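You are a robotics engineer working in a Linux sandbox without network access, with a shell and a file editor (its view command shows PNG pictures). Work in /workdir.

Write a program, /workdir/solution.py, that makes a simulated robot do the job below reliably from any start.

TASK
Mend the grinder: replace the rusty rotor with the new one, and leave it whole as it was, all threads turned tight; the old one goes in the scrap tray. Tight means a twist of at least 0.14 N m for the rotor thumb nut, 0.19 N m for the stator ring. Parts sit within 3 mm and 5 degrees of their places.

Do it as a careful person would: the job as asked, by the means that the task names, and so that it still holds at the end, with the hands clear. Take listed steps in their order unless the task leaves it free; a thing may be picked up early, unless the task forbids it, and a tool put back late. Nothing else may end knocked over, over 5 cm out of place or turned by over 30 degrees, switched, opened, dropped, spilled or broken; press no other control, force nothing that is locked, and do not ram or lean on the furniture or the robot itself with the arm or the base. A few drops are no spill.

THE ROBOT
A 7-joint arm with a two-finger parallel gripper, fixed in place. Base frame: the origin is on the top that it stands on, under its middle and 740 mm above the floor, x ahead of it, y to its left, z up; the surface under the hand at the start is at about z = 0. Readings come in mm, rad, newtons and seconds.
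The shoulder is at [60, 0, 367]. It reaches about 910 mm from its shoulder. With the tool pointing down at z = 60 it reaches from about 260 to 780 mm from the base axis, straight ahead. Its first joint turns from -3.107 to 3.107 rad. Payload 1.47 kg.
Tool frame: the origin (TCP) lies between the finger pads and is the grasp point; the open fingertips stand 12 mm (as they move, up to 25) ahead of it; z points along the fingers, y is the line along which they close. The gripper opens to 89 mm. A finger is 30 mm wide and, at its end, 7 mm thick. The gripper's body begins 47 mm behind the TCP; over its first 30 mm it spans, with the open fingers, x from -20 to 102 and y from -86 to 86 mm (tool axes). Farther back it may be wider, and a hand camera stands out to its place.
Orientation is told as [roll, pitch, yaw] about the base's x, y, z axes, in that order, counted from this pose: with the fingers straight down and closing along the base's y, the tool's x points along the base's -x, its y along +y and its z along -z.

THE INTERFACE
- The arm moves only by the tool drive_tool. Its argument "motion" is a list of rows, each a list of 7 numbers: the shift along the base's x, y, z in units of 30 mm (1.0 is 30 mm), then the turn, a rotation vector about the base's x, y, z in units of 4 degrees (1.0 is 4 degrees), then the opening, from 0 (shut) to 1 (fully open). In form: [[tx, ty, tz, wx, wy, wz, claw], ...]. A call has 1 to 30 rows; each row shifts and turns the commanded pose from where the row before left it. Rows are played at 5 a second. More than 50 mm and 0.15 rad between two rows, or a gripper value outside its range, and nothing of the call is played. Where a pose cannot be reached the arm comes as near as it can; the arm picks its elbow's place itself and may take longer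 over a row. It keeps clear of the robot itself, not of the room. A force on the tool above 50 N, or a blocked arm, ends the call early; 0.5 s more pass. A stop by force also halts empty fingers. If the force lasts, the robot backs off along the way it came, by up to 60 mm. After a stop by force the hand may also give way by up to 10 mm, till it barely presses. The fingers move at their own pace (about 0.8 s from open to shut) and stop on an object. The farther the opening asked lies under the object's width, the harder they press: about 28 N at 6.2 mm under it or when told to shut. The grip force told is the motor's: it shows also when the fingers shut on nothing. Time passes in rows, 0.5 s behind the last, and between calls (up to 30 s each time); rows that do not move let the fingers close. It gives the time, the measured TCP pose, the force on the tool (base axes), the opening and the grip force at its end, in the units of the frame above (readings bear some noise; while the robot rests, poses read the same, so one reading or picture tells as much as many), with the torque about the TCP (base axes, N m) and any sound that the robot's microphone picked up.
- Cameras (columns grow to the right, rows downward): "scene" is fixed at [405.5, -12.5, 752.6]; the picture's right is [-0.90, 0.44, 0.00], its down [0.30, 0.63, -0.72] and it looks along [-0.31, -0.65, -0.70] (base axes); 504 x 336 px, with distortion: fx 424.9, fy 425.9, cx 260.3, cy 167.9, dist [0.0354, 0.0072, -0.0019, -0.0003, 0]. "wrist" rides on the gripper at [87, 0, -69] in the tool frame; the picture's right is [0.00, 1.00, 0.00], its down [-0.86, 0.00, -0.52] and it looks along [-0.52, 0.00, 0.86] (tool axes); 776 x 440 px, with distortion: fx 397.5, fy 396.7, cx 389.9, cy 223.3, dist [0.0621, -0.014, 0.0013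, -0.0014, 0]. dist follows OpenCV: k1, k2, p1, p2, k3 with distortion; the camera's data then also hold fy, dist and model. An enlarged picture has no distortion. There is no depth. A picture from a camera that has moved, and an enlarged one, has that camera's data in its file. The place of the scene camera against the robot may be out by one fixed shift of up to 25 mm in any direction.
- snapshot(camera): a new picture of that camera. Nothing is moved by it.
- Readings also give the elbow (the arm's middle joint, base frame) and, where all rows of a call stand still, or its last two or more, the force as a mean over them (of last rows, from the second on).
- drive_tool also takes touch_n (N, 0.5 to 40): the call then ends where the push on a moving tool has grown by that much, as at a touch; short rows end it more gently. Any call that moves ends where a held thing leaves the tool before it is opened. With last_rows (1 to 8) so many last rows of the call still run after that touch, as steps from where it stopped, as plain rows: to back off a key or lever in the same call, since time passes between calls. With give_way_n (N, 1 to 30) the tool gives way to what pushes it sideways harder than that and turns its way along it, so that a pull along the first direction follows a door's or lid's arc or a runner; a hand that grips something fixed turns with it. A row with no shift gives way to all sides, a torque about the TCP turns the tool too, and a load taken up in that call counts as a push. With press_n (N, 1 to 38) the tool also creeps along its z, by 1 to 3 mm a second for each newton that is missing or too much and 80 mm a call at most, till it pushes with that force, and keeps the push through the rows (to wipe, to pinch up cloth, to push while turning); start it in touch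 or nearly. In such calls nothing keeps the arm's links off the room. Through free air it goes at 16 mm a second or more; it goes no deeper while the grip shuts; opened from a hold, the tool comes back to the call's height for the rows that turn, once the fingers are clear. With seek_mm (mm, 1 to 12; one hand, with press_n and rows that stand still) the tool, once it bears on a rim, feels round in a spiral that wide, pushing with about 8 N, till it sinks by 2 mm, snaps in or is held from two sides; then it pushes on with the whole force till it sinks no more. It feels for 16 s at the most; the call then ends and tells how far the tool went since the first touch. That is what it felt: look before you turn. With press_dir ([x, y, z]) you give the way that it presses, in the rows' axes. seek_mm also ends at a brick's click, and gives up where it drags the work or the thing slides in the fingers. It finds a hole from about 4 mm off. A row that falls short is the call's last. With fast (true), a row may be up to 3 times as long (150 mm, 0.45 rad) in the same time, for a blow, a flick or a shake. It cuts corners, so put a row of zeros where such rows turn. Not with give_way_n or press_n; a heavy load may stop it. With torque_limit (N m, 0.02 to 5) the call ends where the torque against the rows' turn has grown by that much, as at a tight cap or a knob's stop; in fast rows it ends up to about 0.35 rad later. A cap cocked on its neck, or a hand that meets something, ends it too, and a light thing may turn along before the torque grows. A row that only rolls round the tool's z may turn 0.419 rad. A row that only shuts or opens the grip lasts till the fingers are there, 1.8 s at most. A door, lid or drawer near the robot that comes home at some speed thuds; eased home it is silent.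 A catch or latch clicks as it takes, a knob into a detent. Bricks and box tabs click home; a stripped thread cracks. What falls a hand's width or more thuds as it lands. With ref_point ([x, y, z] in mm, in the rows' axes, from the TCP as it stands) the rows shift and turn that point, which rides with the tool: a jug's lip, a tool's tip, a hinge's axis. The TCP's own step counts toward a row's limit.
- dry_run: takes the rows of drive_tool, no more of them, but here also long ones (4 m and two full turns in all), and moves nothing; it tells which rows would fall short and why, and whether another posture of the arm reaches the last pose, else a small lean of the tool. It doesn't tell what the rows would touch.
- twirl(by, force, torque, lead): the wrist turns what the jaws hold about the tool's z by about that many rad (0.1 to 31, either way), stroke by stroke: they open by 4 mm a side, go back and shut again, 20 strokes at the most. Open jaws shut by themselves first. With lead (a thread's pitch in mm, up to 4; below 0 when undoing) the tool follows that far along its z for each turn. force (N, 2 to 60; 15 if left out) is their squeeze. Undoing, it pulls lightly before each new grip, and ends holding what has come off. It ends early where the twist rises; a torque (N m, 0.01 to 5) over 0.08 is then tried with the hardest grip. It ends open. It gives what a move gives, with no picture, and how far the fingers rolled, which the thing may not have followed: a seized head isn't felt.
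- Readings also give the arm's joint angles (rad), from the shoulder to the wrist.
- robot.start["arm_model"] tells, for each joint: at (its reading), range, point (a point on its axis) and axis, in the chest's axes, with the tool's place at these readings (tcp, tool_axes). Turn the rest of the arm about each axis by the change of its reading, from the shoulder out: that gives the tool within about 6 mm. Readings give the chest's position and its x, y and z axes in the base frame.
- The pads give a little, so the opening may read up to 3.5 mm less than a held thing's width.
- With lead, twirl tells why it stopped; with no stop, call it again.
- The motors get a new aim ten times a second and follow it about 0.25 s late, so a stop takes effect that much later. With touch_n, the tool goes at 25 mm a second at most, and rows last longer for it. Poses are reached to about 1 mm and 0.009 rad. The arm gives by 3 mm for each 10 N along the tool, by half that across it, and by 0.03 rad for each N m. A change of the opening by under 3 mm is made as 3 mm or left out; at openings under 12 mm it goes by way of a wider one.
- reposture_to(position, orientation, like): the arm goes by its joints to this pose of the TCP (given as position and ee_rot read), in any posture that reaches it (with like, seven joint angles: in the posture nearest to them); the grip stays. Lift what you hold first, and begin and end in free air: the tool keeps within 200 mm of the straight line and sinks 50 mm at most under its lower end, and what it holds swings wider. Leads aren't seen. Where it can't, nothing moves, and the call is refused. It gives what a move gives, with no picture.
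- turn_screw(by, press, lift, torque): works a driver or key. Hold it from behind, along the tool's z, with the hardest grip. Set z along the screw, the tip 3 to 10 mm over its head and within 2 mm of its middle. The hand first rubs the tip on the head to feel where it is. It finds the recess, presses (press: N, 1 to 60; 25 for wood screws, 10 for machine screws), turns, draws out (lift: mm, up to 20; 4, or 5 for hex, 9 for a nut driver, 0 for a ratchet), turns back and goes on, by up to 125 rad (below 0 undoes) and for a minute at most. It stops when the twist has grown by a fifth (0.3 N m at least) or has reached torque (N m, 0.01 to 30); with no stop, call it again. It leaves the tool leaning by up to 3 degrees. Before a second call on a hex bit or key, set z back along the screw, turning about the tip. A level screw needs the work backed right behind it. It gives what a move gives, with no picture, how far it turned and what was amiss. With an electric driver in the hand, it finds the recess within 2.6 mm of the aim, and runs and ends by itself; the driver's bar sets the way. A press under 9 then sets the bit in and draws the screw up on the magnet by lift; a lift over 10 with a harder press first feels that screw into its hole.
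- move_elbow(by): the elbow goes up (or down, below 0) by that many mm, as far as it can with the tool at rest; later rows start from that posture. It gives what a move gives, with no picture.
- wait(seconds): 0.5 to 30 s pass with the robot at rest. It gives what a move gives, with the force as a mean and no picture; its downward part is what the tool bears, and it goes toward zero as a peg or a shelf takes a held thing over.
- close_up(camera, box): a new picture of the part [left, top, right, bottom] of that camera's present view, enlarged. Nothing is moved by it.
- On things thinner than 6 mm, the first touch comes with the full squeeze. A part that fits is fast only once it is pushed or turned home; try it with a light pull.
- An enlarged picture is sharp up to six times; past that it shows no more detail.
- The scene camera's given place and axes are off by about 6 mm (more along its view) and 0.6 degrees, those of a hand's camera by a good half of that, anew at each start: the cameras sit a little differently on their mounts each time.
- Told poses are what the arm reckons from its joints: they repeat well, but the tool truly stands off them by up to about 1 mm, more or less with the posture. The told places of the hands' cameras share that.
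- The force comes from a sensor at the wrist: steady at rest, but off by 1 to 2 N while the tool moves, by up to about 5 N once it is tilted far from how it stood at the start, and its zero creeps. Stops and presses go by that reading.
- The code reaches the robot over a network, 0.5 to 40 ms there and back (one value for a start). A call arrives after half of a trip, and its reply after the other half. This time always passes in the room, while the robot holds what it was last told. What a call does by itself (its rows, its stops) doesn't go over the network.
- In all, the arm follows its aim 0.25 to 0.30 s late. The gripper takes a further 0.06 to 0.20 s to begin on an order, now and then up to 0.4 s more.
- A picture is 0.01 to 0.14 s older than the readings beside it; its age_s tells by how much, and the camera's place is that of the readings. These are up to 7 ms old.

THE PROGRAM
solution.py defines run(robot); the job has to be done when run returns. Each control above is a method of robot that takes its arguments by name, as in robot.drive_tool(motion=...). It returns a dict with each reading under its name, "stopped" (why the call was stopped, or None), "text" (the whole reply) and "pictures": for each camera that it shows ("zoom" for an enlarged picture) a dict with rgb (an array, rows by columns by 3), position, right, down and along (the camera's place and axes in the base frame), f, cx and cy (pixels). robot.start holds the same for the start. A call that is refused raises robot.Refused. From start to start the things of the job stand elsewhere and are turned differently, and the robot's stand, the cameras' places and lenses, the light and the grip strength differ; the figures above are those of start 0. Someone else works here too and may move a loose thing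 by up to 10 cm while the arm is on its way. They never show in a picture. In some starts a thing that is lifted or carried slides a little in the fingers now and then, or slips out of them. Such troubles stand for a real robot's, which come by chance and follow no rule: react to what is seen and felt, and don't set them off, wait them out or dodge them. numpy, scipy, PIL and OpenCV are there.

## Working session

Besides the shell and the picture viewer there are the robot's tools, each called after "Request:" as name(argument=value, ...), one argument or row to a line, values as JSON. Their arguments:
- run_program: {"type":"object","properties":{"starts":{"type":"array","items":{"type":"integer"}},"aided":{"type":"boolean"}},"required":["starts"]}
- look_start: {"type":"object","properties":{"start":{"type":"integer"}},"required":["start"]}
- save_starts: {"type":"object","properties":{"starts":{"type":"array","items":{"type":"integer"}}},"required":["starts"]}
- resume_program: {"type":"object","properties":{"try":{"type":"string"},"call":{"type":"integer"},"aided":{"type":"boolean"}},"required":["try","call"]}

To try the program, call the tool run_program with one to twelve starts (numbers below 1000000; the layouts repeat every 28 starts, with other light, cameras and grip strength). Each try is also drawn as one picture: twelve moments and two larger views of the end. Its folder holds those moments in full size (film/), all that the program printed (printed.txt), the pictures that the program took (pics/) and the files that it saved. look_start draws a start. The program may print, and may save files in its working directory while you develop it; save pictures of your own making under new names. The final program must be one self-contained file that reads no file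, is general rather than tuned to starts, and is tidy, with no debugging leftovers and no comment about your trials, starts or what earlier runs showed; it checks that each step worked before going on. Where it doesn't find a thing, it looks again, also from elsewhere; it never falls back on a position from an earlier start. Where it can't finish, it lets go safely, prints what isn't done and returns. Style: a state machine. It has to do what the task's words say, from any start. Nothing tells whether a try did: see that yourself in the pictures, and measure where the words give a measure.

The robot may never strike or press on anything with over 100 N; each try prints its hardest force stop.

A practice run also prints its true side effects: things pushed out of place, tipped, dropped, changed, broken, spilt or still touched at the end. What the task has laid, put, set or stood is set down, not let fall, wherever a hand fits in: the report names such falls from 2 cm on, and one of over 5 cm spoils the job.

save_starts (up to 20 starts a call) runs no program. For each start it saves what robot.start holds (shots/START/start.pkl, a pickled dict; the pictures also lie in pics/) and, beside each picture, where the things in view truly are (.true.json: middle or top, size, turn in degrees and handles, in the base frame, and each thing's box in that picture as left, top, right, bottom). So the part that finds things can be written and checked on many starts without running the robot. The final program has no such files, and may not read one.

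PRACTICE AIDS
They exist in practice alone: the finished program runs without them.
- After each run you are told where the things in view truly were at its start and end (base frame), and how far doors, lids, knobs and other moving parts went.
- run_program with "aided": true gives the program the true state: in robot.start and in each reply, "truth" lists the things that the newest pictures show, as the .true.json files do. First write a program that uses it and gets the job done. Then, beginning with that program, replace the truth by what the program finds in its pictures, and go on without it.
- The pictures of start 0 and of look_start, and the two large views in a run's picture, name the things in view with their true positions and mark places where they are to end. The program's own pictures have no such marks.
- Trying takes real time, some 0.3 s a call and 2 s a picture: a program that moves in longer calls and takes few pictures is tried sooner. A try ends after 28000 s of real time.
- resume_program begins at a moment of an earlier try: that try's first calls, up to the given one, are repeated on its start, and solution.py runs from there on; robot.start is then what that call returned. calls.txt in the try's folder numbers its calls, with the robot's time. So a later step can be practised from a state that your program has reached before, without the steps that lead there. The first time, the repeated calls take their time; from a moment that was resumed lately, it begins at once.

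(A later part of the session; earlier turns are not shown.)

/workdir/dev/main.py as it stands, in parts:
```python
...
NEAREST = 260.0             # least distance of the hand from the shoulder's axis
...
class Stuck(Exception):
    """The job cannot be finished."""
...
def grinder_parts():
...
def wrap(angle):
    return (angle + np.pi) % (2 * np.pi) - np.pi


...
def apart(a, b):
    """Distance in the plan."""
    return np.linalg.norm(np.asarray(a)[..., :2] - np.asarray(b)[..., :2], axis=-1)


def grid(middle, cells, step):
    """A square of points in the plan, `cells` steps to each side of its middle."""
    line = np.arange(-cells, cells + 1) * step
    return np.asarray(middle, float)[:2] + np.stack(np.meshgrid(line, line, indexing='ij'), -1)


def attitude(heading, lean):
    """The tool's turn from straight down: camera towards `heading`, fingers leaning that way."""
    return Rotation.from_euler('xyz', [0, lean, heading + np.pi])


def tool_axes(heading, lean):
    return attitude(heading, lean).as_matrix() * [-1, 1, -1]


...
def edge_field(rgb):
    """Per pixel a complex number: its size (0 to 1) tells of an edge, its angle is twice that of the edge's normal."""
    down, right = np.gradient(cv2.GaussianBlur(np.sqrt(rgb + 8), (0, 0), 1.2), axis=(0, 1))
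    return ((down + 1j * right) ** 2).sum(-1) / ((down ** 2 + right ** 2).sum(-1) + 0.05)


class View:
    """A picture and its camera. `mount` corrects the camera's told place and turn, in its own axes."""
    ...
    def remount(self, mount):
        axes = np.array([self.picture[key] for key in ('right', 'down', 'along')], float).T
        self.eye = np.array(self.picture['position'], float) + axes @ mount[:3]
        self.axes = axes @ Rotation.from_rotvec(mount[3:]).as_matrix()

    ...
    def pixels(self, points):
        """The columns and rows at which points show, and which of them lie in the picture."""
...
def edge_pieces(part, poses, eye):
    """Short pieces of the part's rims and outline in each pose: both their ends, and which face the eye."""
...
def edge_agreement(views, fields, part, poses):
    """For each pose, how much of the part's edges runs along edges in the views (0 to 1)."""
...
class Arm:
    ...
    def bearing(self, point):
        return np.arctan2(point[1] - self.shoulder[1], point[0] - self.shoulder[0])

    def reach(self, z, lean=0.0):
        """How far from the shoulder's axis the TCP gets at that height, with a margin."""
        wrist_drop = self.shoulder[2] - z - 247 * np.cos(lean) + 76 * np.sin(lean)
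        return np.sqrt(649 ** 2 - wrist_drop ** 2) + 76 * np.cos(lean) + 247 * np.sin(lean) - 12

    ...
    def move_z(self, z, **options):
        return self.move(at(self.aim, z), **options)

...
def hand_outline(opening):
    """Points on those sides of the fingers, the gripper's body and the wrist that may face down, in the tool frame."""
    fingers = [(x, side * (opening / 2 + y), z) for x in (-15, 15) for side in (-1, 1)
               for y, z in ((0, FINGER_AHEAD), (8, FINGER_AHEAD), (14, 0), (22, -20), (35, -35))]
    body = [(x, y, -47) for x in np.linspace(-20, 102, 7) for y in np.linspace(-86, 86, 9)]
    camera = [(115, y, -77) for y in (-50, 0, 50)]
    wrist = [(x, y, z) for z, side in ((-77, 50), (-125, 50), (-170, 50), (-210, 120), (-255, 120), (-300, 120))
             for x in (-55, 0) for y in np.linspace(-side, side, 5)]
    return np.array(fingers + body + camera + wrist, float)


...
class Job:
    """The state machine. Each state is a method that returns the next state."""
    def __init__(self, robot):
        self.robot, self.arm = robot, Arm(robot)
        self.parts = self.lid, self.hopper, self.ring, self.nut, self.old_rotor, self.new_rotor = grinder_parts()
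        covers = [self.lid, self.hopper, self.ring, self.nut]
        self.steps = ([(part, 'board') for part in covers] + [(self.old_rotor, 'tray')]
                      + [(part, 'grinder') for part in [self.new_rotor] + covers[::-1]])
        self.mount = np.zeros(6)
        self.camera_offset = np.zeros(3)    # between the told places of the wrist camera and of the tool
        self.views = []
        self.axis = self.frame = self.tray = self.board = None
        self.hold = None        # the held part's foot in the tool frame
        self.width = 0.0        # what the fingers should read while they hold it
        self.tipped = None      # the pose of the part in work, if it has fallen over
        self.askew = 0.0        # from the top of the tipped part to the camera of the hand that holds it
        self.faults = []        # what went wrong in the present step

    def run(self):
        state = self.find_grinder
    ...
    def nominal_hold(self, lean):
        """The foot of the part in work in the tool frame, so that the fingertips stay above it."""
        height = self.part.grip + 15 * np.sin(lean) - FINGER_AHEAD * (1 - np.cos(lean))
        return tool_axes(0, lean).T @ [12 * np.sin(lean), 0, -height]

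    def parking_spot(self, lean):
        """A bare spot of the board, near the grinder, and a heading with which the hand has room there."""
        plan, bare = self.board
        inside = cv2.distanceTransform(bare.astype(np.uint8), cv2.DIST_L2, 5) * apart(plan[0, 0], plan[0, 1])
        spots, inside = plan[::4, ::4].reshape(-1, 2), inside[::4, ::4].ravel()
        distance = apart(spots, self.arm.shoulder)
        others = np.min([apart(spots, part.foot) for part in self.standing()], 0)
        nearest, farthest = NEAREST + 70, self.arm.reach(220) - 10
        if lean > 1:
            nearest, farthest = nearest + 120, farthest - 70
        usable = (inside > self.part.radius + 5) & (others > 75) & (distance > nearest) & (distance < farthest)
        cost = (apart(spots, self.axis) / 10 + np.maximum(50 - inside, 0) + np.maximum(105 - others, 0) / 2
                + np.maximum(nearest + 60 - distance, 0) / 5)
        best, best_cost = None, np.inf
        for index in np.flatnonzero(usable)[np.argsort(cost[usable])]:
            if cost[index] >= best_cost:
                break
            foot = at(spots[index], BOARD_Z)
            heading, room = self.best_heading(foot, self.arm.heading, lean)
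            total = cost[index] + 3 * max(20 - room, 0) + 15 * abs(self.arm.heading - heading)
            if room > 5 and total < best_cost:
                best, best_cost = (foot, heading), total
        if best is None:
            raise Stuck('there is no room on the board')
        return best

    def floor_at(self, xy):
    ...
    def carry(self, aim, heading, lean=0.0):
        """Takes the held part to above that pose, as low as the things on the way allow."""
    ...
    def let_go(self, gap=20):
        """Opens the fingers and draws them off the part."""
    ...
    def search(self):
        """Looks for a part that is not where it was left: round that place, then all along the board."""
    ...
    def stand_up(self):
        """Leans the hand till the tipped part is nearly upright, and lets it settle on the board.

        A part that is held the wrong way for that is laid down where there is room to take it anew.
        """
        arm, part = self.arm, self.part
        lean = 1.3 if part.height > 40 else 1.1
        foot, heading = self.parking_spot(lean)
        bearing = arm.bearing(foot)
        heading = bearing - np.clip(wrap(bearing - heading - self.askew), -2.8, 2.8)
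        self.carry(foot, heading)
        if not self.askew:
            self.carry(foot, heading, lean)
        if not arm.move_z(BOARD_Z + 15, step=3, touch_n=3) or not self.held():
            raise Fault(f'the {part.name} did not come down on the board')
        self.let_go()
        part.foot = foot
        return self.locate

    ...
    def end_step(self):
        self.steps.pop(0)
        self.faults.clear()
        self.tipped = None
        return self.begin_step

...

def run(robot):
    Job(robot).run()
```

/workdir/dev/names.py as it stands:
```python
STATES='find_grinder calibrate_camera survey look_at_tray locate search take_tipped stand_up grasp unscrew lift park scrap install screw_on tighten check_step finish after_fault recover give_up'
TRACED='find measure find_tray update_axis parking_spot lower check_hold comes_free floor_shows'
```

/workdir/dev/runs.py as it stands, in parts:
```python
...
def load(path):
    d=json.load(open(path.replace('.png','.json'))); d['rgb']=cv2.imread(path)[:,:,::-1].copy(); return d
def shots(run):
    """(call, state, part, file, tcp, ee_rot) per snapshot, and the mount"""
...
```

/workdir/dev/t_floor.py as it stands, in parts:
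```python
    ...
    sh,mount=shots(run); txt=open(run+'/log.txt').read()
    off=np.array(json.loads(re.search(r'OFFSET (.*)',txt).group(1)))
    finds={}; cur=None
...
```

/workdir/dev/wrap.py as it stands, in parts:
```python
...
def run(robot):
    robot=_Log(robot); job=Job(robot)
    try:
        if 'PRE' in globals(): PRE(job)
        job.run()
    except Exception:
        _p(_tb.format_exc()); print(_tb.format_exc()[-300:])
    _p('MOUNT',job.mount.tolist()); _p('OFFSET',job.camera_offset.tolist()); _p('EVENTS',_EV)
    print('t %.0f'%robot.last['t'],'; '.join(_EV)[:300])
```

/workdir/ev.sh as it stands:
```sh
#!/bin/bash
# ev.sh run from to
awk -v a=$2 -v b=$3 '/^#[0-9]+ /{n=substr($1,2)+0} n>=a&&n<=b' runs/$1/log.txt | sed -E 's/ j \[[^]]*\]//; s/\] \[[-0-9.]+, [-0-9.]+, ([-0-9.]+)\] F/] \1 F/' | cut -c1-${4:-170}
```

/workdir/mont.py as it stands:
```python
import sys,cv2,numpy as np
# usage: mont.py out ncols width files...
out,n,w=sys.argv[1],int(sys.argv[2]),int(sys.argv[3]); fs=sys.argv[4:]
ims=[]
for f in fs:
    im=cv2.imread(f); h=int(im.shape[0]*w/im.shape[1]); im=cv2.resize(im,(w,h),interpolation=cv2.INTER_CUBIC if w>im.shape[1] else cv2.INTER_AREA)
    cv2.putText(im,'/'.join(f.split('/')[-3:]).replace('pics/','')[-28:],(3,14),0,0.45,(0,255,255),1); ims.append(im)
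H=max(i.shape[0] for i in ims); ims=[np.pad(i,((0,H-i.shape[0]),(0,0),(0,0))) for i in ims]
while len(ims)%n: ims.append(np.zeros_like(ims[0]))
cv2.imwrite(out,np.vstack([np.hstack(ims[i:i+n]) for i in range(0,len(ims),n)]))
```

```bash
cd /workdir && ./ev.sh 025_start0 164 200 150 | grep -vE "settle|snapshot|\. find thumb"; grep -E "^#(16[6-9]|17[0-9]) " runs/025_start0/log.txt | grep -v snapshot | sed -E 's/ F .* j / j /; s/out of reach.*/OOR/' | cut -c1-130 | head -7
```

```text
   . measure ((10.88, 14.40), (4.25, 14.40)) [271.2, -261.5, 8.4] -> [271.87, -261.36, 9.83] 
   . check_hold -> . [0.6, 0.0, 26.57]
== lift [thumb nut]
#165 dr2 t247 [271.1, -261.3, 44.6] -2.424 F [-0.1, -0.2, -0.5] Tz -0.01 w 24.0 28 
      ~ rotor thumb nut [272.0, -261.0, 24.0] tilt 0 yaw -138.0 rel [0.9, 0.3, -20.6]
   . parking_spot 1.20 -> ([301.49, -453.35, 9.0], -2.78) 
#166 dr30 t253 [301.0, -409.3, 107.9] 1.142 F [0.5, -0.1, -0.3] Tz -0.01 w 24.0 27 
      ~ rotor thumb nut [301.0, -409.0, 88.0] tilt 0 yaw 66.0 rel [0.0, 0.3, -19.9]
#167 dr9 t256 [301.5, -453.9, 68.4] 0.366 F [0.2, -0.3, -0.4] Tz -0.01 w 24.0 28 
      ~ rotor thumb nut [302.0, -454.0, 48.0] tilt 0 yaw 21.0 rel [0.5, -0.1, -20.4]
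#168 dr11 t258 [302.5, -454.1, 62.3] 0.368 F [-0.5, -0.8, 1.4] Tz -0.15 w 24.0 28 
      ~ rotor thumb nut [285.0, -460.0, 55.0] tilt 69 yaw 23.0 rel [-17.5, -5.9, -7.3]
#169 dr13 t260 [301.8, -453.9, 43.5] 0.368 F [-0.4, -0.1, 2.7] Tz -0.09 w 24.0 28 stopped in row 8: touch
      ~ rotor thumb nut [284.0, -460.0, 36.0] tilt 69 yaw 23.0 rel [-17.8, -6.1, -7.5]
#170 dr1 t262 [301.8, -453.9, 43.5] 0.368 F [-0.35, -0.3, 2.12] Tz -0.1 w 44.0 0 
      ~ rotor thumb nut [301.0, -449.0, 16.0] tilt 180 yaw -133.0 rel [-0.8, 4.9, -27.5]
#171 dr3 t263 [301.5, -453.7, 88.1] 0.368 F [-0.2, -0.7, 1.5] Tz -0.15 w 44.0 0 
== locate [thumb nut]
#172 dr2 t264 [300.8, -453.3, 150.5] 0.384 F [-0.4, -0.7, 1.4] Tz -0.14 w 44.0 0 
#173 dr30 t270 [301.2, -454.2, 151.3] -2.245 F [0.1, -0.4, -0.4] Tz -0.01 w 44.0 0 
#174 dr1 t271 [301.7, -453.9, 150.9] -2.121 F [-0.3, -0.4, -0.1] Tz -0.02 w 44.0 0 
#175 dr2 t272 [301.7, -453.5, 111.2] -2.122 F [-0.3, 0.1, 0.0] Tz -0.01 w 44.0 0 
== grasp [thumb nut]
#177 dr2 t273 [300.6, -450.5, 59.5] -2.122 F [-0.1, -0.6, 0.1] Tz -0.01 w 44.0 0 
#178 dr5 t275 [301.0, -450.5, 36.5] -2.122 F [-0.2, -0.4, 0.3] Tz -0.02 w 44.0 0 
#179 dr1 t276 [300.9, -450.4, 36.6] -2.122 F [-0.4, -0.1, 0.3] Tz -0.02 w 23.6 28 
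      ~ rotor thumb nut [302.0, -450.0, 16.0] tilt 180 yaw -134.0 rel [1.1, 0.4, -20.6]
   . measure ((10.88, 14.40), (4.25, 14.40)) [300.92, -450.48, 8.6] -> [303.15, -447.05, 12.13] 
   . check_hold -> . [4.09, 0.0, 24.47]
== lift [thumb nut]
#181 dr2 t277 [301.1, -450.5, 44.6] -2.122 F [-0.2, -0.5, -0.8] Tz -0.02 w 23.6 28 
      ~ rotor thumb nut [302.0, -450.0, 24.0] tilt 179 yaw -134.0 rel [0.9, 0.5, -20.6]
== park [thumb nut]
   . parking_spot 0.00 -> ([269.49, -261.35, 9.0], 1.00) 
#182 dr17 t281 [267.7, -264.5, 61.8] -2.131 F [-0.3, -0.4, -0.7] Tz -0.02 w 23.6 28 
      ~ rotor thumb nut [269.0, -264.0, 41.0] tilt 180 yaw -134.0 rel [1.3, 0.5, -20.8]
   . measure ((10.88, 14.40), (4.25, 14.40)) [269.89, -261.11, 37.33] -> [268.62, -263.31, 35.09] 
   . check_hold -> . [1.55, 0.0, 26.7]
   . floor_shows . (120, 180, 0.20) [269.49, -261.35, 9.0] [9.7, 13.7] -> True 
#184 dr4 t283 [267.5, -264.8, 43.2] -2.131 F [-0.1, -0.1, -0.5] Tz -0.01 w 23.6 28 
      ~ rotor thumb nut [268.0, -264.0, 23.0] tilt 180 yaw -134.0 rel [0.5, 0.8, -20.2]
#185 dr10 t285 [267.9, -265.6, 36.6] -2.131 F [-0.3, 0.0, -0.1] Tz -0.01 w 23.6 28 stopped in row 7: touch
      ~ rotor thumb nut [269.0, -265.0, 16.0] tilt 180 yaw -134.0 rel [1.1, 0.6, -20.6]
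   . lower 35.70 -> 0.90 
#186 dr1 t286 [268.0, -265.6, 36.5] -2.131 F [-0.21, 0.0, -0.16] Tz -0.02 w 43.6 0 
#187 dr3 t287 [267.6, -265.2, 81.4] -2.131 F [0.2, 0.2, -0.2] Tz -0.02 w 43.6 0 
== check_step [thumb nut]
#188 dr2 t288 [267.0, -264.9, 112.3] -2.131 F [0.3, -0.1, -0.1] Tz -0.01 w 43.6 0 
   . floor_shows . (-20, 12, 0.30) [268.42, -264.91, 9.0] [15.7, 19.7] -> False 
== locate [new rotor]
#190 dr1 t289 [267.5, -264.8, 150.3] -2.131 F [-0.4, -0.1, -0.4] Tz -0.01 w 59.6 0 
#191 dr6 t291 [267.8, -264.5, 380.3] -2.133 F [-0.1, -0.2, 0.1] Tz -0.01 w 59.6 0 
#192 re t295 [367.9, -394.0, 380.1] 2.236 F [0.0, -0.4, 0.0] Tz -0.01 w 59.6 0 
#193 dr11 t299 [172.1, -402.2, 151.7] -2.643 F [0.1, -0.1, 0.1] Tz -0.02 w 59.6 0 
#194 dr2 t300 [171.9, -401.9, 112.2] -2.643 F [-0.1, -0.3, 0.0] Tz -0.01 w 59.6 0 
   . find new rotor ([171.01, -402.15, 9.0], 30) -> [170.45, -402.47, 9.0] 
== grasp [new rotor]
#196 dr2 t302 [170.6, -401.7, 70.2] -2.643 F [0.0, -0.1, -0.2] Tz -0.02 w 59.6 0 
#197 dr7 t304 [170.7, -402.6, 36.9] -2.643 F [0.2, -0.1, 0.0] Tz -0.02 w 59.6 0 
#198 dr1 t306 [170.6, -402.6, 37.1] -2.643 F [0.14, -0.22, 0.17] Tz -0.02 w 39.6 28 
   . measure ((15.92, 24.40), (5.27, 24.40)) [170.48, -402.5, 9.1] -> [170.76, -402.45, 9.43] 
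   . check_hold -> . [0.26, 0.0, 27.67]
== lift [new rotor]
#200 dr2 t307 [170.2, -402.1, 45.0] -2.643 F [0.1, -0.2, -2.0] Tz -0.02 w 39.6 28 
      ~ new rotor [171.0, -402.0, 29.0] tilt 0 yaw -9.0 rel [0.8, 0.1, -16.0]
== give_up [new rotor] there is no room on the board
#166 dr30 t253 [301.0, -409.3, 107.9] [0.004, 0.0, 1.142] j [-1.3, 0.4, 0.2, 2.2, -0.2, 0.5, 1.1] w 24.0 27 
#167 dr9 t256 [301.5, -453.9, 68.4] [-0.004, 0.0, 0.366] j [-1.1, 0.6, 0.0, 2.1, -0.1, 0.5, 1.7] w 24.0 28 
#168 dr11 t258 [302.5, -454.1, 62.3] [0.007, 1.204, 0.368] j [-0.4, 1.2, -0.4, 1.4, -0.6, 1.3, 2.4] w 24.0 28 
#169 dr13 t260 [301.8, -453.9, 43.5] [0.007, 1.204, 0.368] j [-0.4, 1.2, -0.4, 1.4, -0.6, 1.3, 2.5] w 24.0 28 stopped in row 8: to
#170 dr1 t262 [301.8, -453.9, 43.5] [0.007, 1.204, 0.368] j [-0.4, 1.2, -0.4, 1.4, -0.6, 1.3, 2.5] w 44.0 0 
#171 dr3 t263 [301.5, -453.7, 88.1] [0.007, 1.202, 0.368] j [-0.3, 1.1, -0.5, 1.5, -0.6, 1.4, 2.4] w 44.0 0 
#172 dr2 t264 [300.8, -453.3, 150.5] [0.022, 1.196, 0.384] j [-0.3, 1.0, -0.5, 1.6, -0.6, 1.4, 2.4] w 44.0 0 
```

View /workdir/runs/025_start0/film.png

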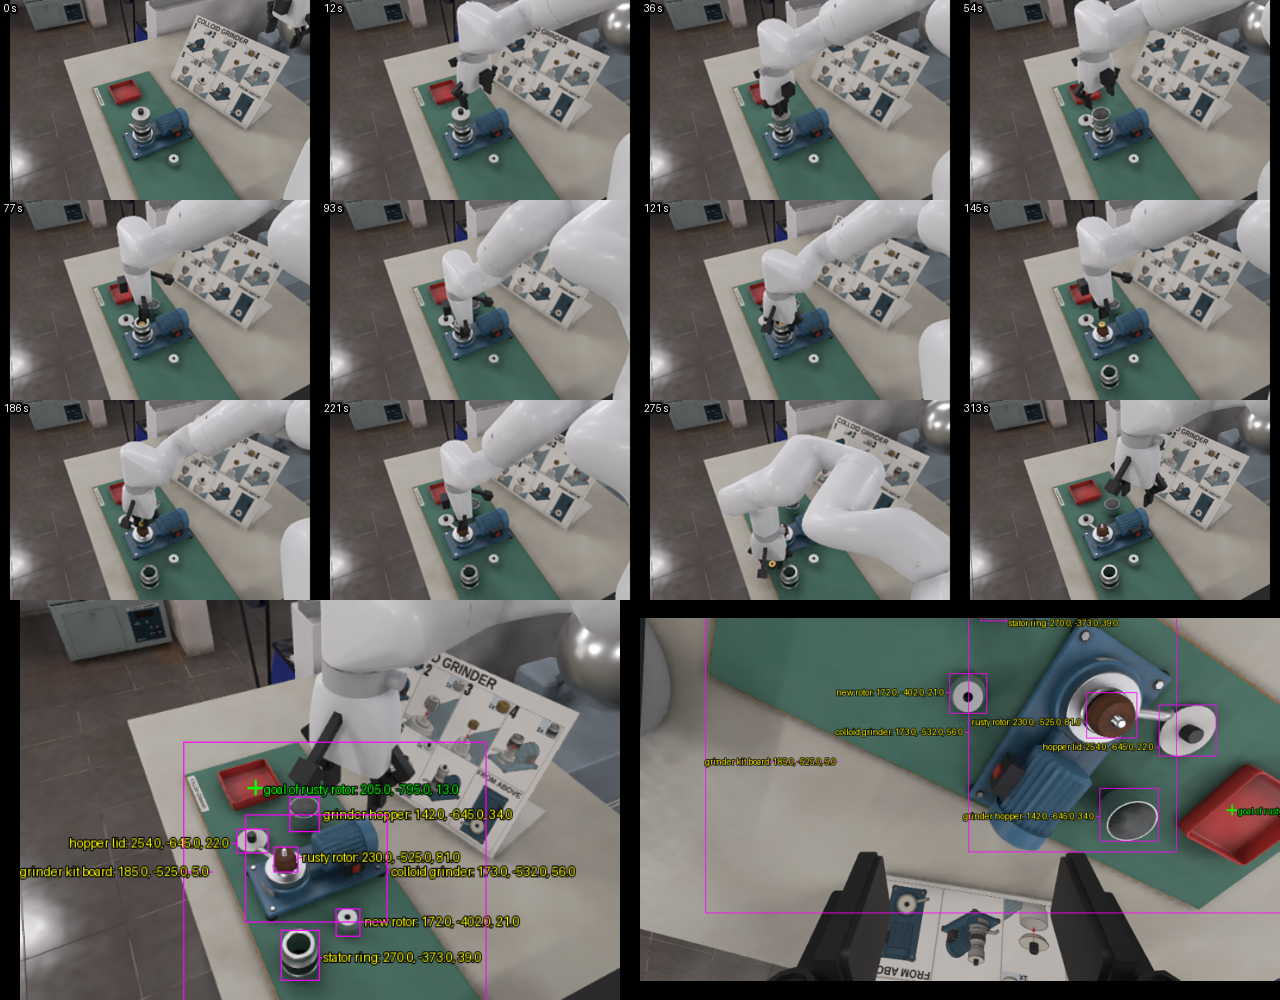

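```bash
cd /workdir && python3 - <<'EOF'
s=open('dev/main.py').read()
def rep(a,b,n=1):
    global s
    assert s.count(a)==n,(s.count(a),a)
    s=s.replace(a,b)
rep('''    wrist = [(x, y, z) for z, side in ((-77, 50), (-125, 50), (-170, 50), (-210, 120), (-255, 120), (-300, 120))
             for x in (-55, 0) for y in np.linspace(-side, side, 5)]
''','''    wrist = [(x, y, z) for z in np.linspace(-77, -300, 7) for x, y in ((-55, 0), (-40, -40), (-40, 40))]
    wrist += [(0, y, z) for z in (-210, -255, -300) for y in (-120, -80, 80, 120)]
''')
a=s.index('        nearest, farthest = NEAREST + 70'); b=s.index('        best, best_cost = None, np.inf')
s=s[:a]+'''        near, far = (390, self.arm.reach(220) - 10) if lean < 1 else (470, self.arm.reach(220) - 70)
        usable = (inside > self.part.radius + 5) & (others > 75) & (distance > NEAREST + 70) & (distance < far)
        cost = (apart(spots, self.axis) / 10 + np.maximum(50 - inside, 0) + np.maximum(105 - others, 0) / 2
                + np.maximum(near - distance, 0) / 5 + sum(40 * (apart(spots, tried) < 40) for tried in self.tried))
'''+s[b:]
rep('''            raise Stuck('there is no room on the board')
''','''            raise Stuck('there is no room on the board')
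        self.tried.append(best[0])
''')
rep('''        self.faults = []        # what went wrong in the present step
''','''        self.faults = []        # what went wrong in the present step
        self.tried = []         # where the part was to be put down in the present step
''')
rep('''        self.faults.clear()
        self.tipped = None
''','''        self.faults, self.tried, self.tipped = [], [], None
''')
rep('''            plan, bare = self.board
            bare[apart(plan, foot) < part.radius] = False
''','')
rep('''        bearing = arm.bearing(foot)
        heading = bearing - np.clip(wrap(bearing - heading - self.askew), -2.8, 2.8)
        self.carry(foot, heading)
        if not self.askew:
            self.carry(foot, heading, lean)
''','''        aim, bearing = foot - tool_axes(heading, lean) @ self.nominal_hold(lean), arm.bearing(foot)
        self.carry(aim, bearing - np.clip(wrap(bearing - heading - self.askew), -2.8, 2.8))
        if not self.askew:
            self.carry(aim, heading, lean)
''')
open('dev/main.py','w').write(s)
w=open('dev/wrap.py').read()
w=w.replace("def run(robot):","""import pickle as _pk, zlib as _z, base64 as _b
def _save(job):
    d={k:getattr(job,k) for k in ('mount','camera_offset','axis','frame','tray','hold','width','tipped','askew')}
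    d['parts']=[(p.foot,p.turned) for p in job.parts]; d['steps']=[(job.parts.index(p),g) for p,g in job.steps]
    d['board']=(job.board[0][110,110],np.packbits(job.board[1])); d['arm']={k:getattr(job.arm,k) for k in ('aim','heading','lean','opening','shoulder')}
    open('states.txt','a').write('%d %s\\n'%(job.robot.n,_b.b64encode(_z.compress(_pk.dumps(d))).decode()))
def _load(job,text,n):
    d=_pk.loads(_z.decompress(_b.b64decode(text))); job.robot.n=n
    for p,(f,t) in zip(job.parts,d.pop('parts')): p.foot,p.turned=f,t
    job.steps=[(job.parts[i],g) for i,g in d.pop('steps')]
    m,b=d.pop('board'); job.board=grid(m,110,4.0),np.unpackbits(b)[:221*221].reshape(221,221)>0
    job.arm.__dict__.update(d.pop('arm')); job.arm.turn=attitude(job.arm.heading,job.arm.lean); job.__dict__.update(d)
    job.find_grinder=job.begin_step
_bs=Job.begin_step
def _bs2(self): _save(self); return _bs(self)
Job.begin_step=_bs2
def run(robot):
    if 'RESUME' in globals(): robot.start.setdefault('arm_model',{'point':[[60,0,0]]*2})""").replace("        if 'PRE' in globals()","        if 'RESUME' in globals(): _load(job,*RESUME)\n        if 'PRE' in globals()")
open('dev/wrap.py','w').write(w)
EOF
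cat > build.sh <<'EOF'
#!/bin/bash
# build.sh [extra.py [run call]]
cd /workdir
{ cat dev/main.py; cat dev/names.py; [ -n "$1" ] && cat $1; [ -n "$2" ] && grep "^$3 " runs/$2/states.txt | tail -1 | awk '{print "RESUME=(\"" $2 "\"," $1 ")"}'; cat dev/wrap.py; } > solution.py; python3 -c "import ast;ast.parse(open('solution.py').read())"
EOF
cat > dev/x_lay.py <<'EOF'

# practice experiment: lay parts on their side on purpose, then let the program stand them up
def PRE(job):
    order=ORDER
    job.steps=([] if 'RESUME' in globals() else job.steps[:4])+[(getattr(job,n),'board') for n in order]+AFTER(job)
    park,done=job.park,set()
    def lay():
        arm,part=job.arm,job.part
        k=len(job.steps)-len(AFTER(job))
        if k>len(order) or k<1 or k in done: return park()
        done.add(k)
        lean=1.3 if part.height>40 else 1.2
        foot,heading=job.parking_spot(lean); aim=foot-tool_axes(heading,lean)@job.nominal_hold(lean); job.tried=[]
        job.carry(aim,heading); job.carry(aim,heading,lean)
        arm.move_z(24,step=3,touch_n=3); job.let_go(); part.foot=foot
        return job.locate
    job.park=lay
ORDER=['nut','new_rotor','ring','hopper']
AFTER=lambda job:[]
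EOF
./build.sh dev/x_lay.py
```

```text
(no output)
```

Request:
run_program(
  starts=[0],
  aided=true,
)

```text
start 0: the program ran to its end; ended at 1089 s after 608 calls; force stops 0; side effects: none; picture: runs/026_start0/film.png
truly, at the start (base frame, mm): new rotor middle [171.0, -402.0, 21.0], turned -9.0 degrees; grinder hopper middle [230.0, -525.0, 134.0], turned 90.0 degrees; hopper lid middle [230.0, -525.0, 165.0], turned 90.0 degrees; stator ring middle [230.0, -525.0, 89.0], turned 90.0 degrees; scrap top [205.0, -795.0, 13.0], turned 90.0 degrees; grinder leaflet middle [-176.0, -641.0, 133.0], turned 107.0 degrees
truly, at the end (base frame, mm): new rotor middle [238.0, -294.0, 21.0], turned -116.0 degrees; grinder hopper middle [278.0, -430.0, 36.0], turned -1.0 degrees; hopper lid middle [254.0, -646.0, 22.0], turned 89.0 degrees; rotor thumb nut middle [93.0, -342.0, 16.0], turned -120.0 degrees; stator ring middle [189.0, -389.0, 39.0], turned 144.0 degrees; rusty rotor middle [230.0, -525.0, 81.0], turned 90.0 degrees; scrap top [205.0, -795.0, 13.0], turned 90.0 degrees; scrap tray middle [205.0, -795.0, 22.0], turned 90.0 degrees; colloid grinder middle [173.0, -532.0, 56.0], turned 90.0 degrees; grinder kit board middle [185.0, -525.0, 5.0], turned 90.0 degrees; grinder leaflet middle [-176.0, -641.0, 133.0], turned 107.0 degrees
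The hand could not draw back: a pose is out of reach.
Not finished: a pose is out of reach. Still to do: hopper to the board
t 1089 thumb nut#175:search; new rotor#247:search; new rotor#293:search; stator ring#367:search; stator ring#379:search; hopper#456:search; hopper#498:search; hopper#521:a pose is out of reach; hopper#525:search; hopper#550:a pose is out of reach; hopper#554:search; hopper#577:a pose is out of reach; hoppe
```

```bash
cd /workdir && cat > sum.sh <<'EOF'
#!/bin/bash
# sum.sh run from to : states, searches, stops, releases
awk -v a=$2 -v b=$3 '/^#[0-9]+ /{n=substr($1,2)+0; keep=($0~/stopped|out of reach, a.*row/ && $2!="mo")||($0~/ 0 $/ && pw>20)||$2=="re"; pw=0; if(match($0,/ w [0-9.]+ [0-9]+/)){split(substr($0,RSTART,RLENGTH),q," "); pw=q[3]}} n>=a&&n<=b&&(/^== (search|take_t|stand|after|give)/||/find_tipped|parking_spot/||(/^#/&&keep)||(/^ +~/&&keep))' runs/$1/log.txt | sed -E 's/ F \[[^]]*\] Tz [-0-9.]+//; s/; the comm.*//; s/ t[0-9]+ / /; s/ yaw .* rel/ rel/; s/out of reach, approached as far as the arm can/OOR/; s/stopped in row [0-9]+: //' | cut -c1-${4:-150}
EOF
chmod +x sum.sh; ./sum.sh 026_start0 165 560
```

```text
   . parking_spot 1.20 -> ([301.41, -229.37, 9.0], 0.74) 
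#168 dr13 [293.2, -236.9, 31.4] [0.009, 1.201, -2.389] j [-2.5, 1.4, 0.9, 2.2, -0.3, 0.9, -2.1] w 24.0 28 touch
      ~ rotor thumb nut [308.0, -224.0, 24.0] tilt 69 rel [14.8, 12.9, -7.4]
#169 dr1 [293.2, -236.9, 31.4] [0.009, 1.201, -2.389] j [-2.5, 1.4, 0.9, 2.2, -0.3, 0.9, -2.1] w 44.0 0 
      ~ rotor thumb nut [303.0, -225.0, 21.0] tilt 90 rel [9.8, 11.9, -10.4]
== search [thumb nut]
   . find_tipped thumb nut 3513 [303.11, -225.67, 20.7, 3.86, 1.57] (0.72) 2.1s
   . find_tipped thumb nut 45 [302.81, -225.67, 20.7, 3.86, 1.57] (0.73) 1.2s
== take_tipped [thumb nut]
== stand_up [thumb nut]
   . parking_spot 1.10 -> ([269.41, -261.37, 9.0], -2.40) 
#206 dr15 [277.7, -255.2, 34.5] [0.018, 1.1, 0.763] j [0.5, 1.0, -0.7, 2.3, -0.4, 0.8, 2.5] w 23.2 28 touch
      ~ rotor thumb nut [270.0, -261.0, 21.0] tilt 27 rel [-7.7, -5.8, -13.5]
#207 dr1 [277.7, -255.2, 34.5] [0.018, 1.1, 0.763] j [0.5, 1.0, -0.7, 2.3, -0.4, 0.8, 2.5] w 43.2 0 
      ~ rotor thumb nut [273.0, -258.0, 16.0] tilt 0 rel [-4.7, -2.8, -18.5]
   . parking_spot 0.00 -> ([93.41, -341.37, 9.0], 0.73) 
#223 dr10 [92.5, -342.4, 36.7] [0.0, -0.002, -2.405] j [0.5, -0.8, -2.2, 2.5, -1.4, 0.6, -1.2] w 23.2 28 touch
      ~ rotor thumb nut [93.0, -342.0, 16.0] tilt 0 rel [0.5, 0.4, -20.7]
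#224 dr1 [92.5, -342.4, 36.6] [0.0, -0.002, -2.405] j [0.5, -0.8, -2.2, 2.5, -1.4, 0.6, -1.2] w 43.6 0 
   . parking_spot 1.20 -> ([269.41, -261.37, 9.0], -1.90) 
#240 dr15 [272.4, -251.0, 36.8] [0.014, 1.199, 1.262] j [1.4, 1.7, -0.7, 2.5, 0.9, 0.5, 1.6] w 39.6 28 touch
      ~ new rotor [267.0, -265.0, 32.0] tilt 68 rel [-5.4, -14.0, -4.8]
#241 dr1 [272.4, -251.0, 36.7] [0.012, 1.199, 1.26] j [1.4, 1.7, -0.7, 2.5, 0.9, 0.5, 1.6] w 59.2 0 
      ~ new rotor [274.0, -228.0, 21.0] tilt 180 rel [1.6, 23.0, -15.7]
== search [new rotor]
   . find_tipped new rotor 3508 [275.21, -229.27, 21.0, 0.0, 3.14] (0.90) 4.8s
   . find_tipped new rotor 45 [274.71, -228.97, 21.0, 0.04, 3.14] (0.84) 1.4s
== take_tipped [new rotor]
== stand_up [new rotor]
   . parking_spot 1.10 -> ([269.41, -261.37, 9.0], -1.90) 
#284 dr16 [273.2, -251.4, 36.7] [0.014, 1.1, 1.258] j [1.8, -1.1, -2.2, 2.5, -2.0, 1.9, 3.1] w 38.8 28 touch
      ~ new rotor [269.0, -264.0, 29.0] tilt 117 rel [-4.2, -12.6, -7.7]
#285 dr1 [273.2, -251.4, 36.7] [0.014, 1.1, 1.258] j [1.8, -1.1, -2.2, 2.5, -2.0, 1.9, 3.1] w 60.4 0 
      ~ new rotor [275.0, -257.0, 29.0] tilt 90 rel [1.8, -5.6, -7.7]
#289 re [383.1, -381.9, 379.4] [-0.002, -0.002, 2.276] j [-0.7, 0.1, -0.2, 1.8, 0.0, 1.3, -0.0] w 60.4 0 
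== search [new rotor]
   . find_tipped new rotor 3508 [275.31, -258.07, 29.0, 4.36, 1.57] (0.61) 4.5s
   . find_tipped new rotor 45 [275.31, -258.07, 29.0, 4.36, 1.57] (0.63) 1.5s
== take_tipped [new rotor]
== stand_up [new rotor]
   . parking_spot 1.10 -> ([189.41, -309.37, 9.0], -2.17) 
#322 dr16 [195.6, -301.1, 35.7] [0.002, 1.103, 0.965] j [0.8, 1.4, -0.8, 2.6, 0.5, 0.2, 1.9] w 39.2 28 touch
      ~ new rotor [191.0, -306.0, 29.0] tilt 27 rel [-4.6, -4.9, -6.7]
#323 dr1 [195.6, -301.1, 35.6] [0.002, 1.103, 0.965] j [0.8, 1.4, -0.8, 2.6, 0.5, 0.2, 1.9] w 60.0 0 
      ~ new rotor [196.0, -299.0, 21.0] tilt 0 rel [0.4, 2.1, -14.6]
   . parking_spot 0.00 -> ([237.41, -293.37, 9.0], -1.23) 
#342 dr10 [237.3, -293.9, 36.8] [0.003, 0.0, 1.91] j [1.3, -0.5, -2.5, 2.6, -1.1, 0.3, 1.1] w 38.8 28 touch
      ~ new rotor [238.0, -293.0, 21.0] tilt 0 rel [0.7, 0.9, -15.8]
#343 dr1 [237.3, -294.1, 36.7] [0.003, 0.002, 1.91] j [1.3, -0.5, -2.5, 2.6, -1.1, 0.3, 1.1] w 59.2 0 
      ~ new rotor [238.0, -294.0, 21.0] tilt 0 rel [0.7, 0.1, -15.7]
   . parking_spot 1.30 -> ([285.41, -421.37, 9.0], -2.38) 
#360 dr19 [293.7, -412.9, 47.4] [-0.016, 1.305, 0.742] j [0.5, 1.8, -1.1, 1.9, 0.4, 0.8, 1.8] w 58.0 28 touch
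      ~ new rotor [238.0, -294.0, 21.0] tilt 0 rel [-55.7, 118.9, -26.4]
      ~ stator ring [286.0, -419.0, 45.0] tilt 75 rel [-7.7, -6.1, -2.4]
#361 dr1 [294.4, -413.4, 47.5] [-0.016, 1.305, 0.742] j [0.5, 1.8, -1.1, 1.9, 0.4, 0.8, 1.8] w 76.8 0 
      ~ stator ring [295.0, -416.0, 38.0] tilt 90 rel [0.6, -2.6, -9.5]
== search [stator ring]
#370 re [296.1, -440.8, 379.8] [-0.002, 0.002, 2.063] j [-0.9, 0.1, -0.1, 1.8, 0.0, 1.3, -0.0] w 76.8 0 
== search [stator ring]
   . find_tipped stator ring 2794 [293.57, -418.27, 38.0, 0.78, 1.57] (0.58) 6.2s
   . find_tipped stator ring 45 [293.57, -417.57, 38.0, 0.75, 1.57] (0.63) 2.0s
== take_tipped [stator ring]
== stand_up [stator ring]
   . parking_spot 1.30 -> ([285.41, -421.37, 9.0], -2.38) 
#407 dr18 [293.8, -413.4, 47.0] [-0.025, 1.297, 0.737] j [0.4, 1.6, -1.0, 2.0, 0.1, 0.8, 2.0] w 56.8 27 touch
      ~ stator ring [286.0, -419.0, 46.0] tilt 16 rel [-7.8, -5.6, -1.0]
#408 dr1 [293.8, -413.4, 47.0] [-0.025, 1.297, 0.737] j [0.4, 1.6, -1.0, 2.0, 0.1, 0.8, 2.0] w 78.4 0 
      ~ stator ring [293.0, -413.0, 39.0] tilt 0 rel [-0.8, 0.4, -8.0]
#417 re [296.9, -440.7, 380.8] [0.003, -0.002, 2.061] j [-0.9, 0.1, -0.2, 1.8, 0.0, 1.3, -0.0] w 78.4 0 
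   . parking_spot 0.00 -> ([189.41, -389.37, 9.0], 0.75) 
#430 dr10 [188.5, -389.8, 49.9] [-0.005, 0.003, -2.389] j [-1.2, 0.4, -0.0, 2.4, 0.1, 0.3, -2.1] w 56.8 28 touch
      ~ stator ring [189.0, -389.0, 39.0] tilt 0 rel [0.5, 0.8, -10.9]
#431 dr1 [188.6, -389.9, 50.0] [-0.003, 0.003, -2.389] j [-1.2, 0.4, -0.0, 2.4, 0.1, 0.3, -2.1] w 77.5 0 
   . parking_spot 1.30 -> ([285.41, -421.37, 9.0], -2.38) 
#448 dr20 [294.5, -413.1, 42.1] [-0.002, 1.302, 0.761] j [0.4, 1.6, -1.0, 1.9, 0.1, 0.8, 2.0] w 56.8 28 touch
      ~ grinder hopper [277.0, -429.0, 36.0] tilt 74 rel [-17.5, -15.9, -6.1]
#449 dr1 [293.7, -412.5, 42.2] [-0.002, 1.3, 0.759] j [0.4, 1.6, -1.0, 1.9, 0.1, 0.8, 2.0] w 78.0 0 
      ~ grinder hopper [278.0, -430.0, 36.0] tilt 74 rel [-15.7, -17.5, -6.2]
== search [hopper]
   . find_tipped hopper 3145 None (0.34) 6.6s
   . find_tipped hopper 2769 None (0.33) 6.2s
   . find_tipped hopper 3206 None (0.39) 4.5s
== search [hopper]
   . find_tipped hopper 3206 None (0.38) 7.0s
   . find_tipped hopper 2882 None (0.40) 5.8s
#521 dr14 [152.7, -752.2, 249.9] [-0.009, 0.253, 0.892] j [-1.3, 1.2, -0.4, 0.4, 0.2, 1.3, 0.8] w 78.0 0 OOR: row 8 (row 8: the arm is stretched; shor
== after_fault [hopper] a pose is out of reach
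== search [hopper]
   . find_tipped hopper 3206 None (0.39) 6.7s
   . find_tipped hopper 2882 None (0.39) 6.1s
#550 dr14 [156.5, -755.2, 248.9] [0.0, 0.27, 0.955] j [-1.3, 1.3, -0.3, 0.4, 0.1, 1.3, 0.8] w 78.0 0 OOR: row 7 (row 7: the arm is stretched; short by
== after_fault [hopper] a pose is out of reach
== search [hopper]
```

```bash
cd /workdir && cat > dev/t_tip.py <<'EOF'
import sys,time; sys.path.insert(0,'dev')
from main import *; from runs import *
import main
def views(run,calls):
    L=open(f'runs/{run}/log.txt').read(); mount=np.array(json.loads(re.search(r'MOUNT (.*)',L).group(1))); off=np.array(json.loads(re.search(r'OFFSET (.*)',L).group(1)))
    S=[s for s in shots('runs/'+run)[0] if calls[0]<=s[0]<=calls[1]]
    out=[]
    for s in S:
        p=load(s[3]); p['position']=np.array(p['position'])-off; out.append(View(p,mount))
    return out
def draw(vs,part,pose,size=500):
    ims=[]
    for v in vs:
        e,s=edge_pieces(part,pose[None],v.eye); c,r,_=v.pixels(e[0].mean(1)[s[0]])
        im=cv2.resize(np.uint8(255*(v.rgb[:,:,::-1]/255)**.7),None,fx=3,fy=3,interpolation=cv2.INTER_CUBIC)
        for x,y in zip(c,r): cv2.circle(im,(int(3*x+1.5),int(3*y+1.5)),2,(0,0,255),-1)
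        im=cv2.copyMakeBorder(im,600,600,600,600,0); x,y=int(3*np.clip(c.mean(),0,775))+600,int(3*np.clip(r.mean(),0,439))+600; w=int(min(590,max(np.ptp(c),np.ptp(r))*2))
        ims.append(cv2.resize(im[y-w:y+w,x-w:x+w],(size,size),interpolation=cv2.INTER_AREA))
    return np.hstack(ims)
P=dict(zip('lid hopper ring nut old new'.split(),grinder_parts()))
EOF
python3 - <<'EOF'
exec(open('/workdir/dev/t_tip.py').read())
vs=views('026_start0',(450,472)); print(len(vs))
pose=np.array([278,-430,36,-2.38,np.radians(74)])
cv2.imwrite('/tmp/m.png',draw(vs[:4],P['hopper'],pose,450))
EOF
```

```text
5
```

View /tmp/m.png

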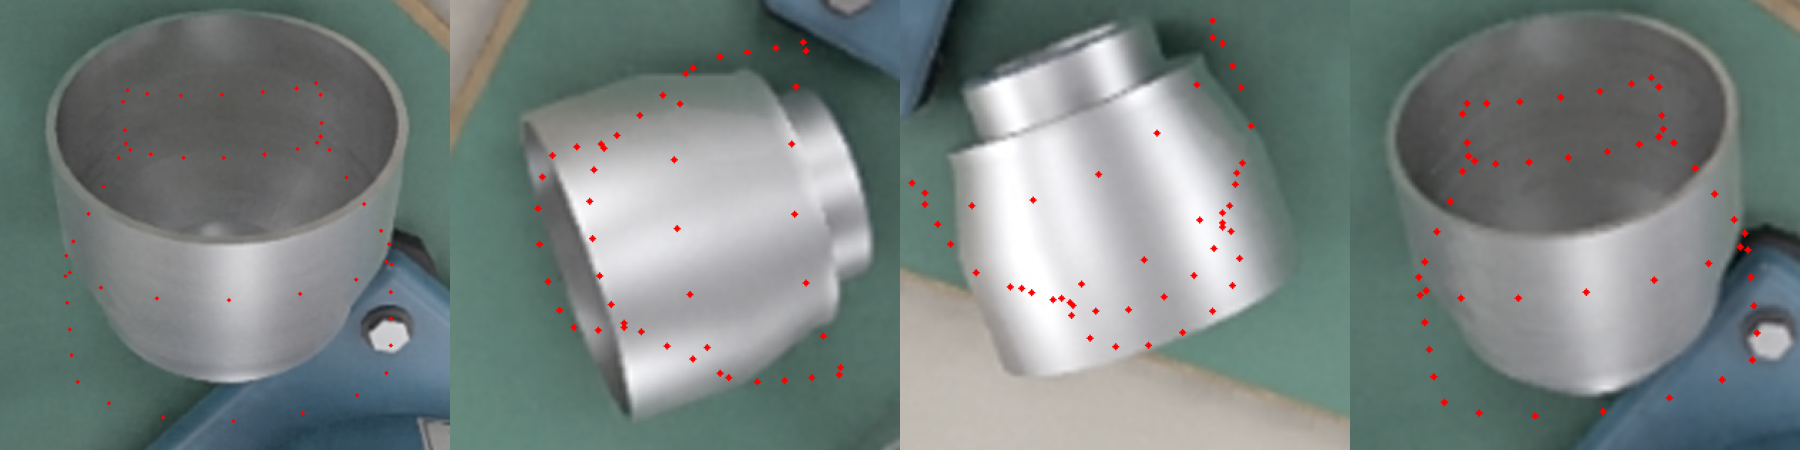

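```bash
cd /workdir && python3 - <<'EOF'
exec(open('/workdir/dev/t_tip.py').read())
from scipy.optimize import minimize
vs=views('026_start0',(450,472)); h=P['hopper']
E=[edge_field(v.rgb) for v in vs]
x=np.array([278,-430,36,7.6,12.9, 17,10,23.3,30.])
def mk(x): h.profile=[(x[5],0),(x[5],x[6]),(x[7],x[6]),(29,x[8]),(29,50),(27.2,50)]; return np.r_[x[:3],x[3:5]/10]
for b in (3,1.5,0.8):
    F=[gaussian_filter(e,b) for e in E]
    r=minimize(lambda x:-edge_agreement(vs,F,h,mk(x)[None])[0],x,method='Nelder-Mead',options=dict(initial_simplex=np.vstack([x,x+np.eye(9)*b*.6]),maxfev=1500)); x=r.x; print(x.round(2),r.fun)
cv2.imwrite('/tmp/m.png',draw(vs[:4],h,mk(x),400))
EOF
python3 mont.py /tmp/m2.png 1 900 runs/026_start0/pics/$(ls runs/026_start0/pics | grep wrist.png | sed -n 3p)
```

```text
[ 278.75 -429.8    35.85    7.52   12.78   15.51   10.55   23.92   30.82] -0.29020365303865553
[ 278.34 -429.84   36.      7.44   12.79   16.49   10.44   24.1    31.02] -0.42615871439553593
[ 278.29 -429.83   35.98    7.44   12.8    16.92   10.47   24.1    30.98] -0.5068315060284543
```

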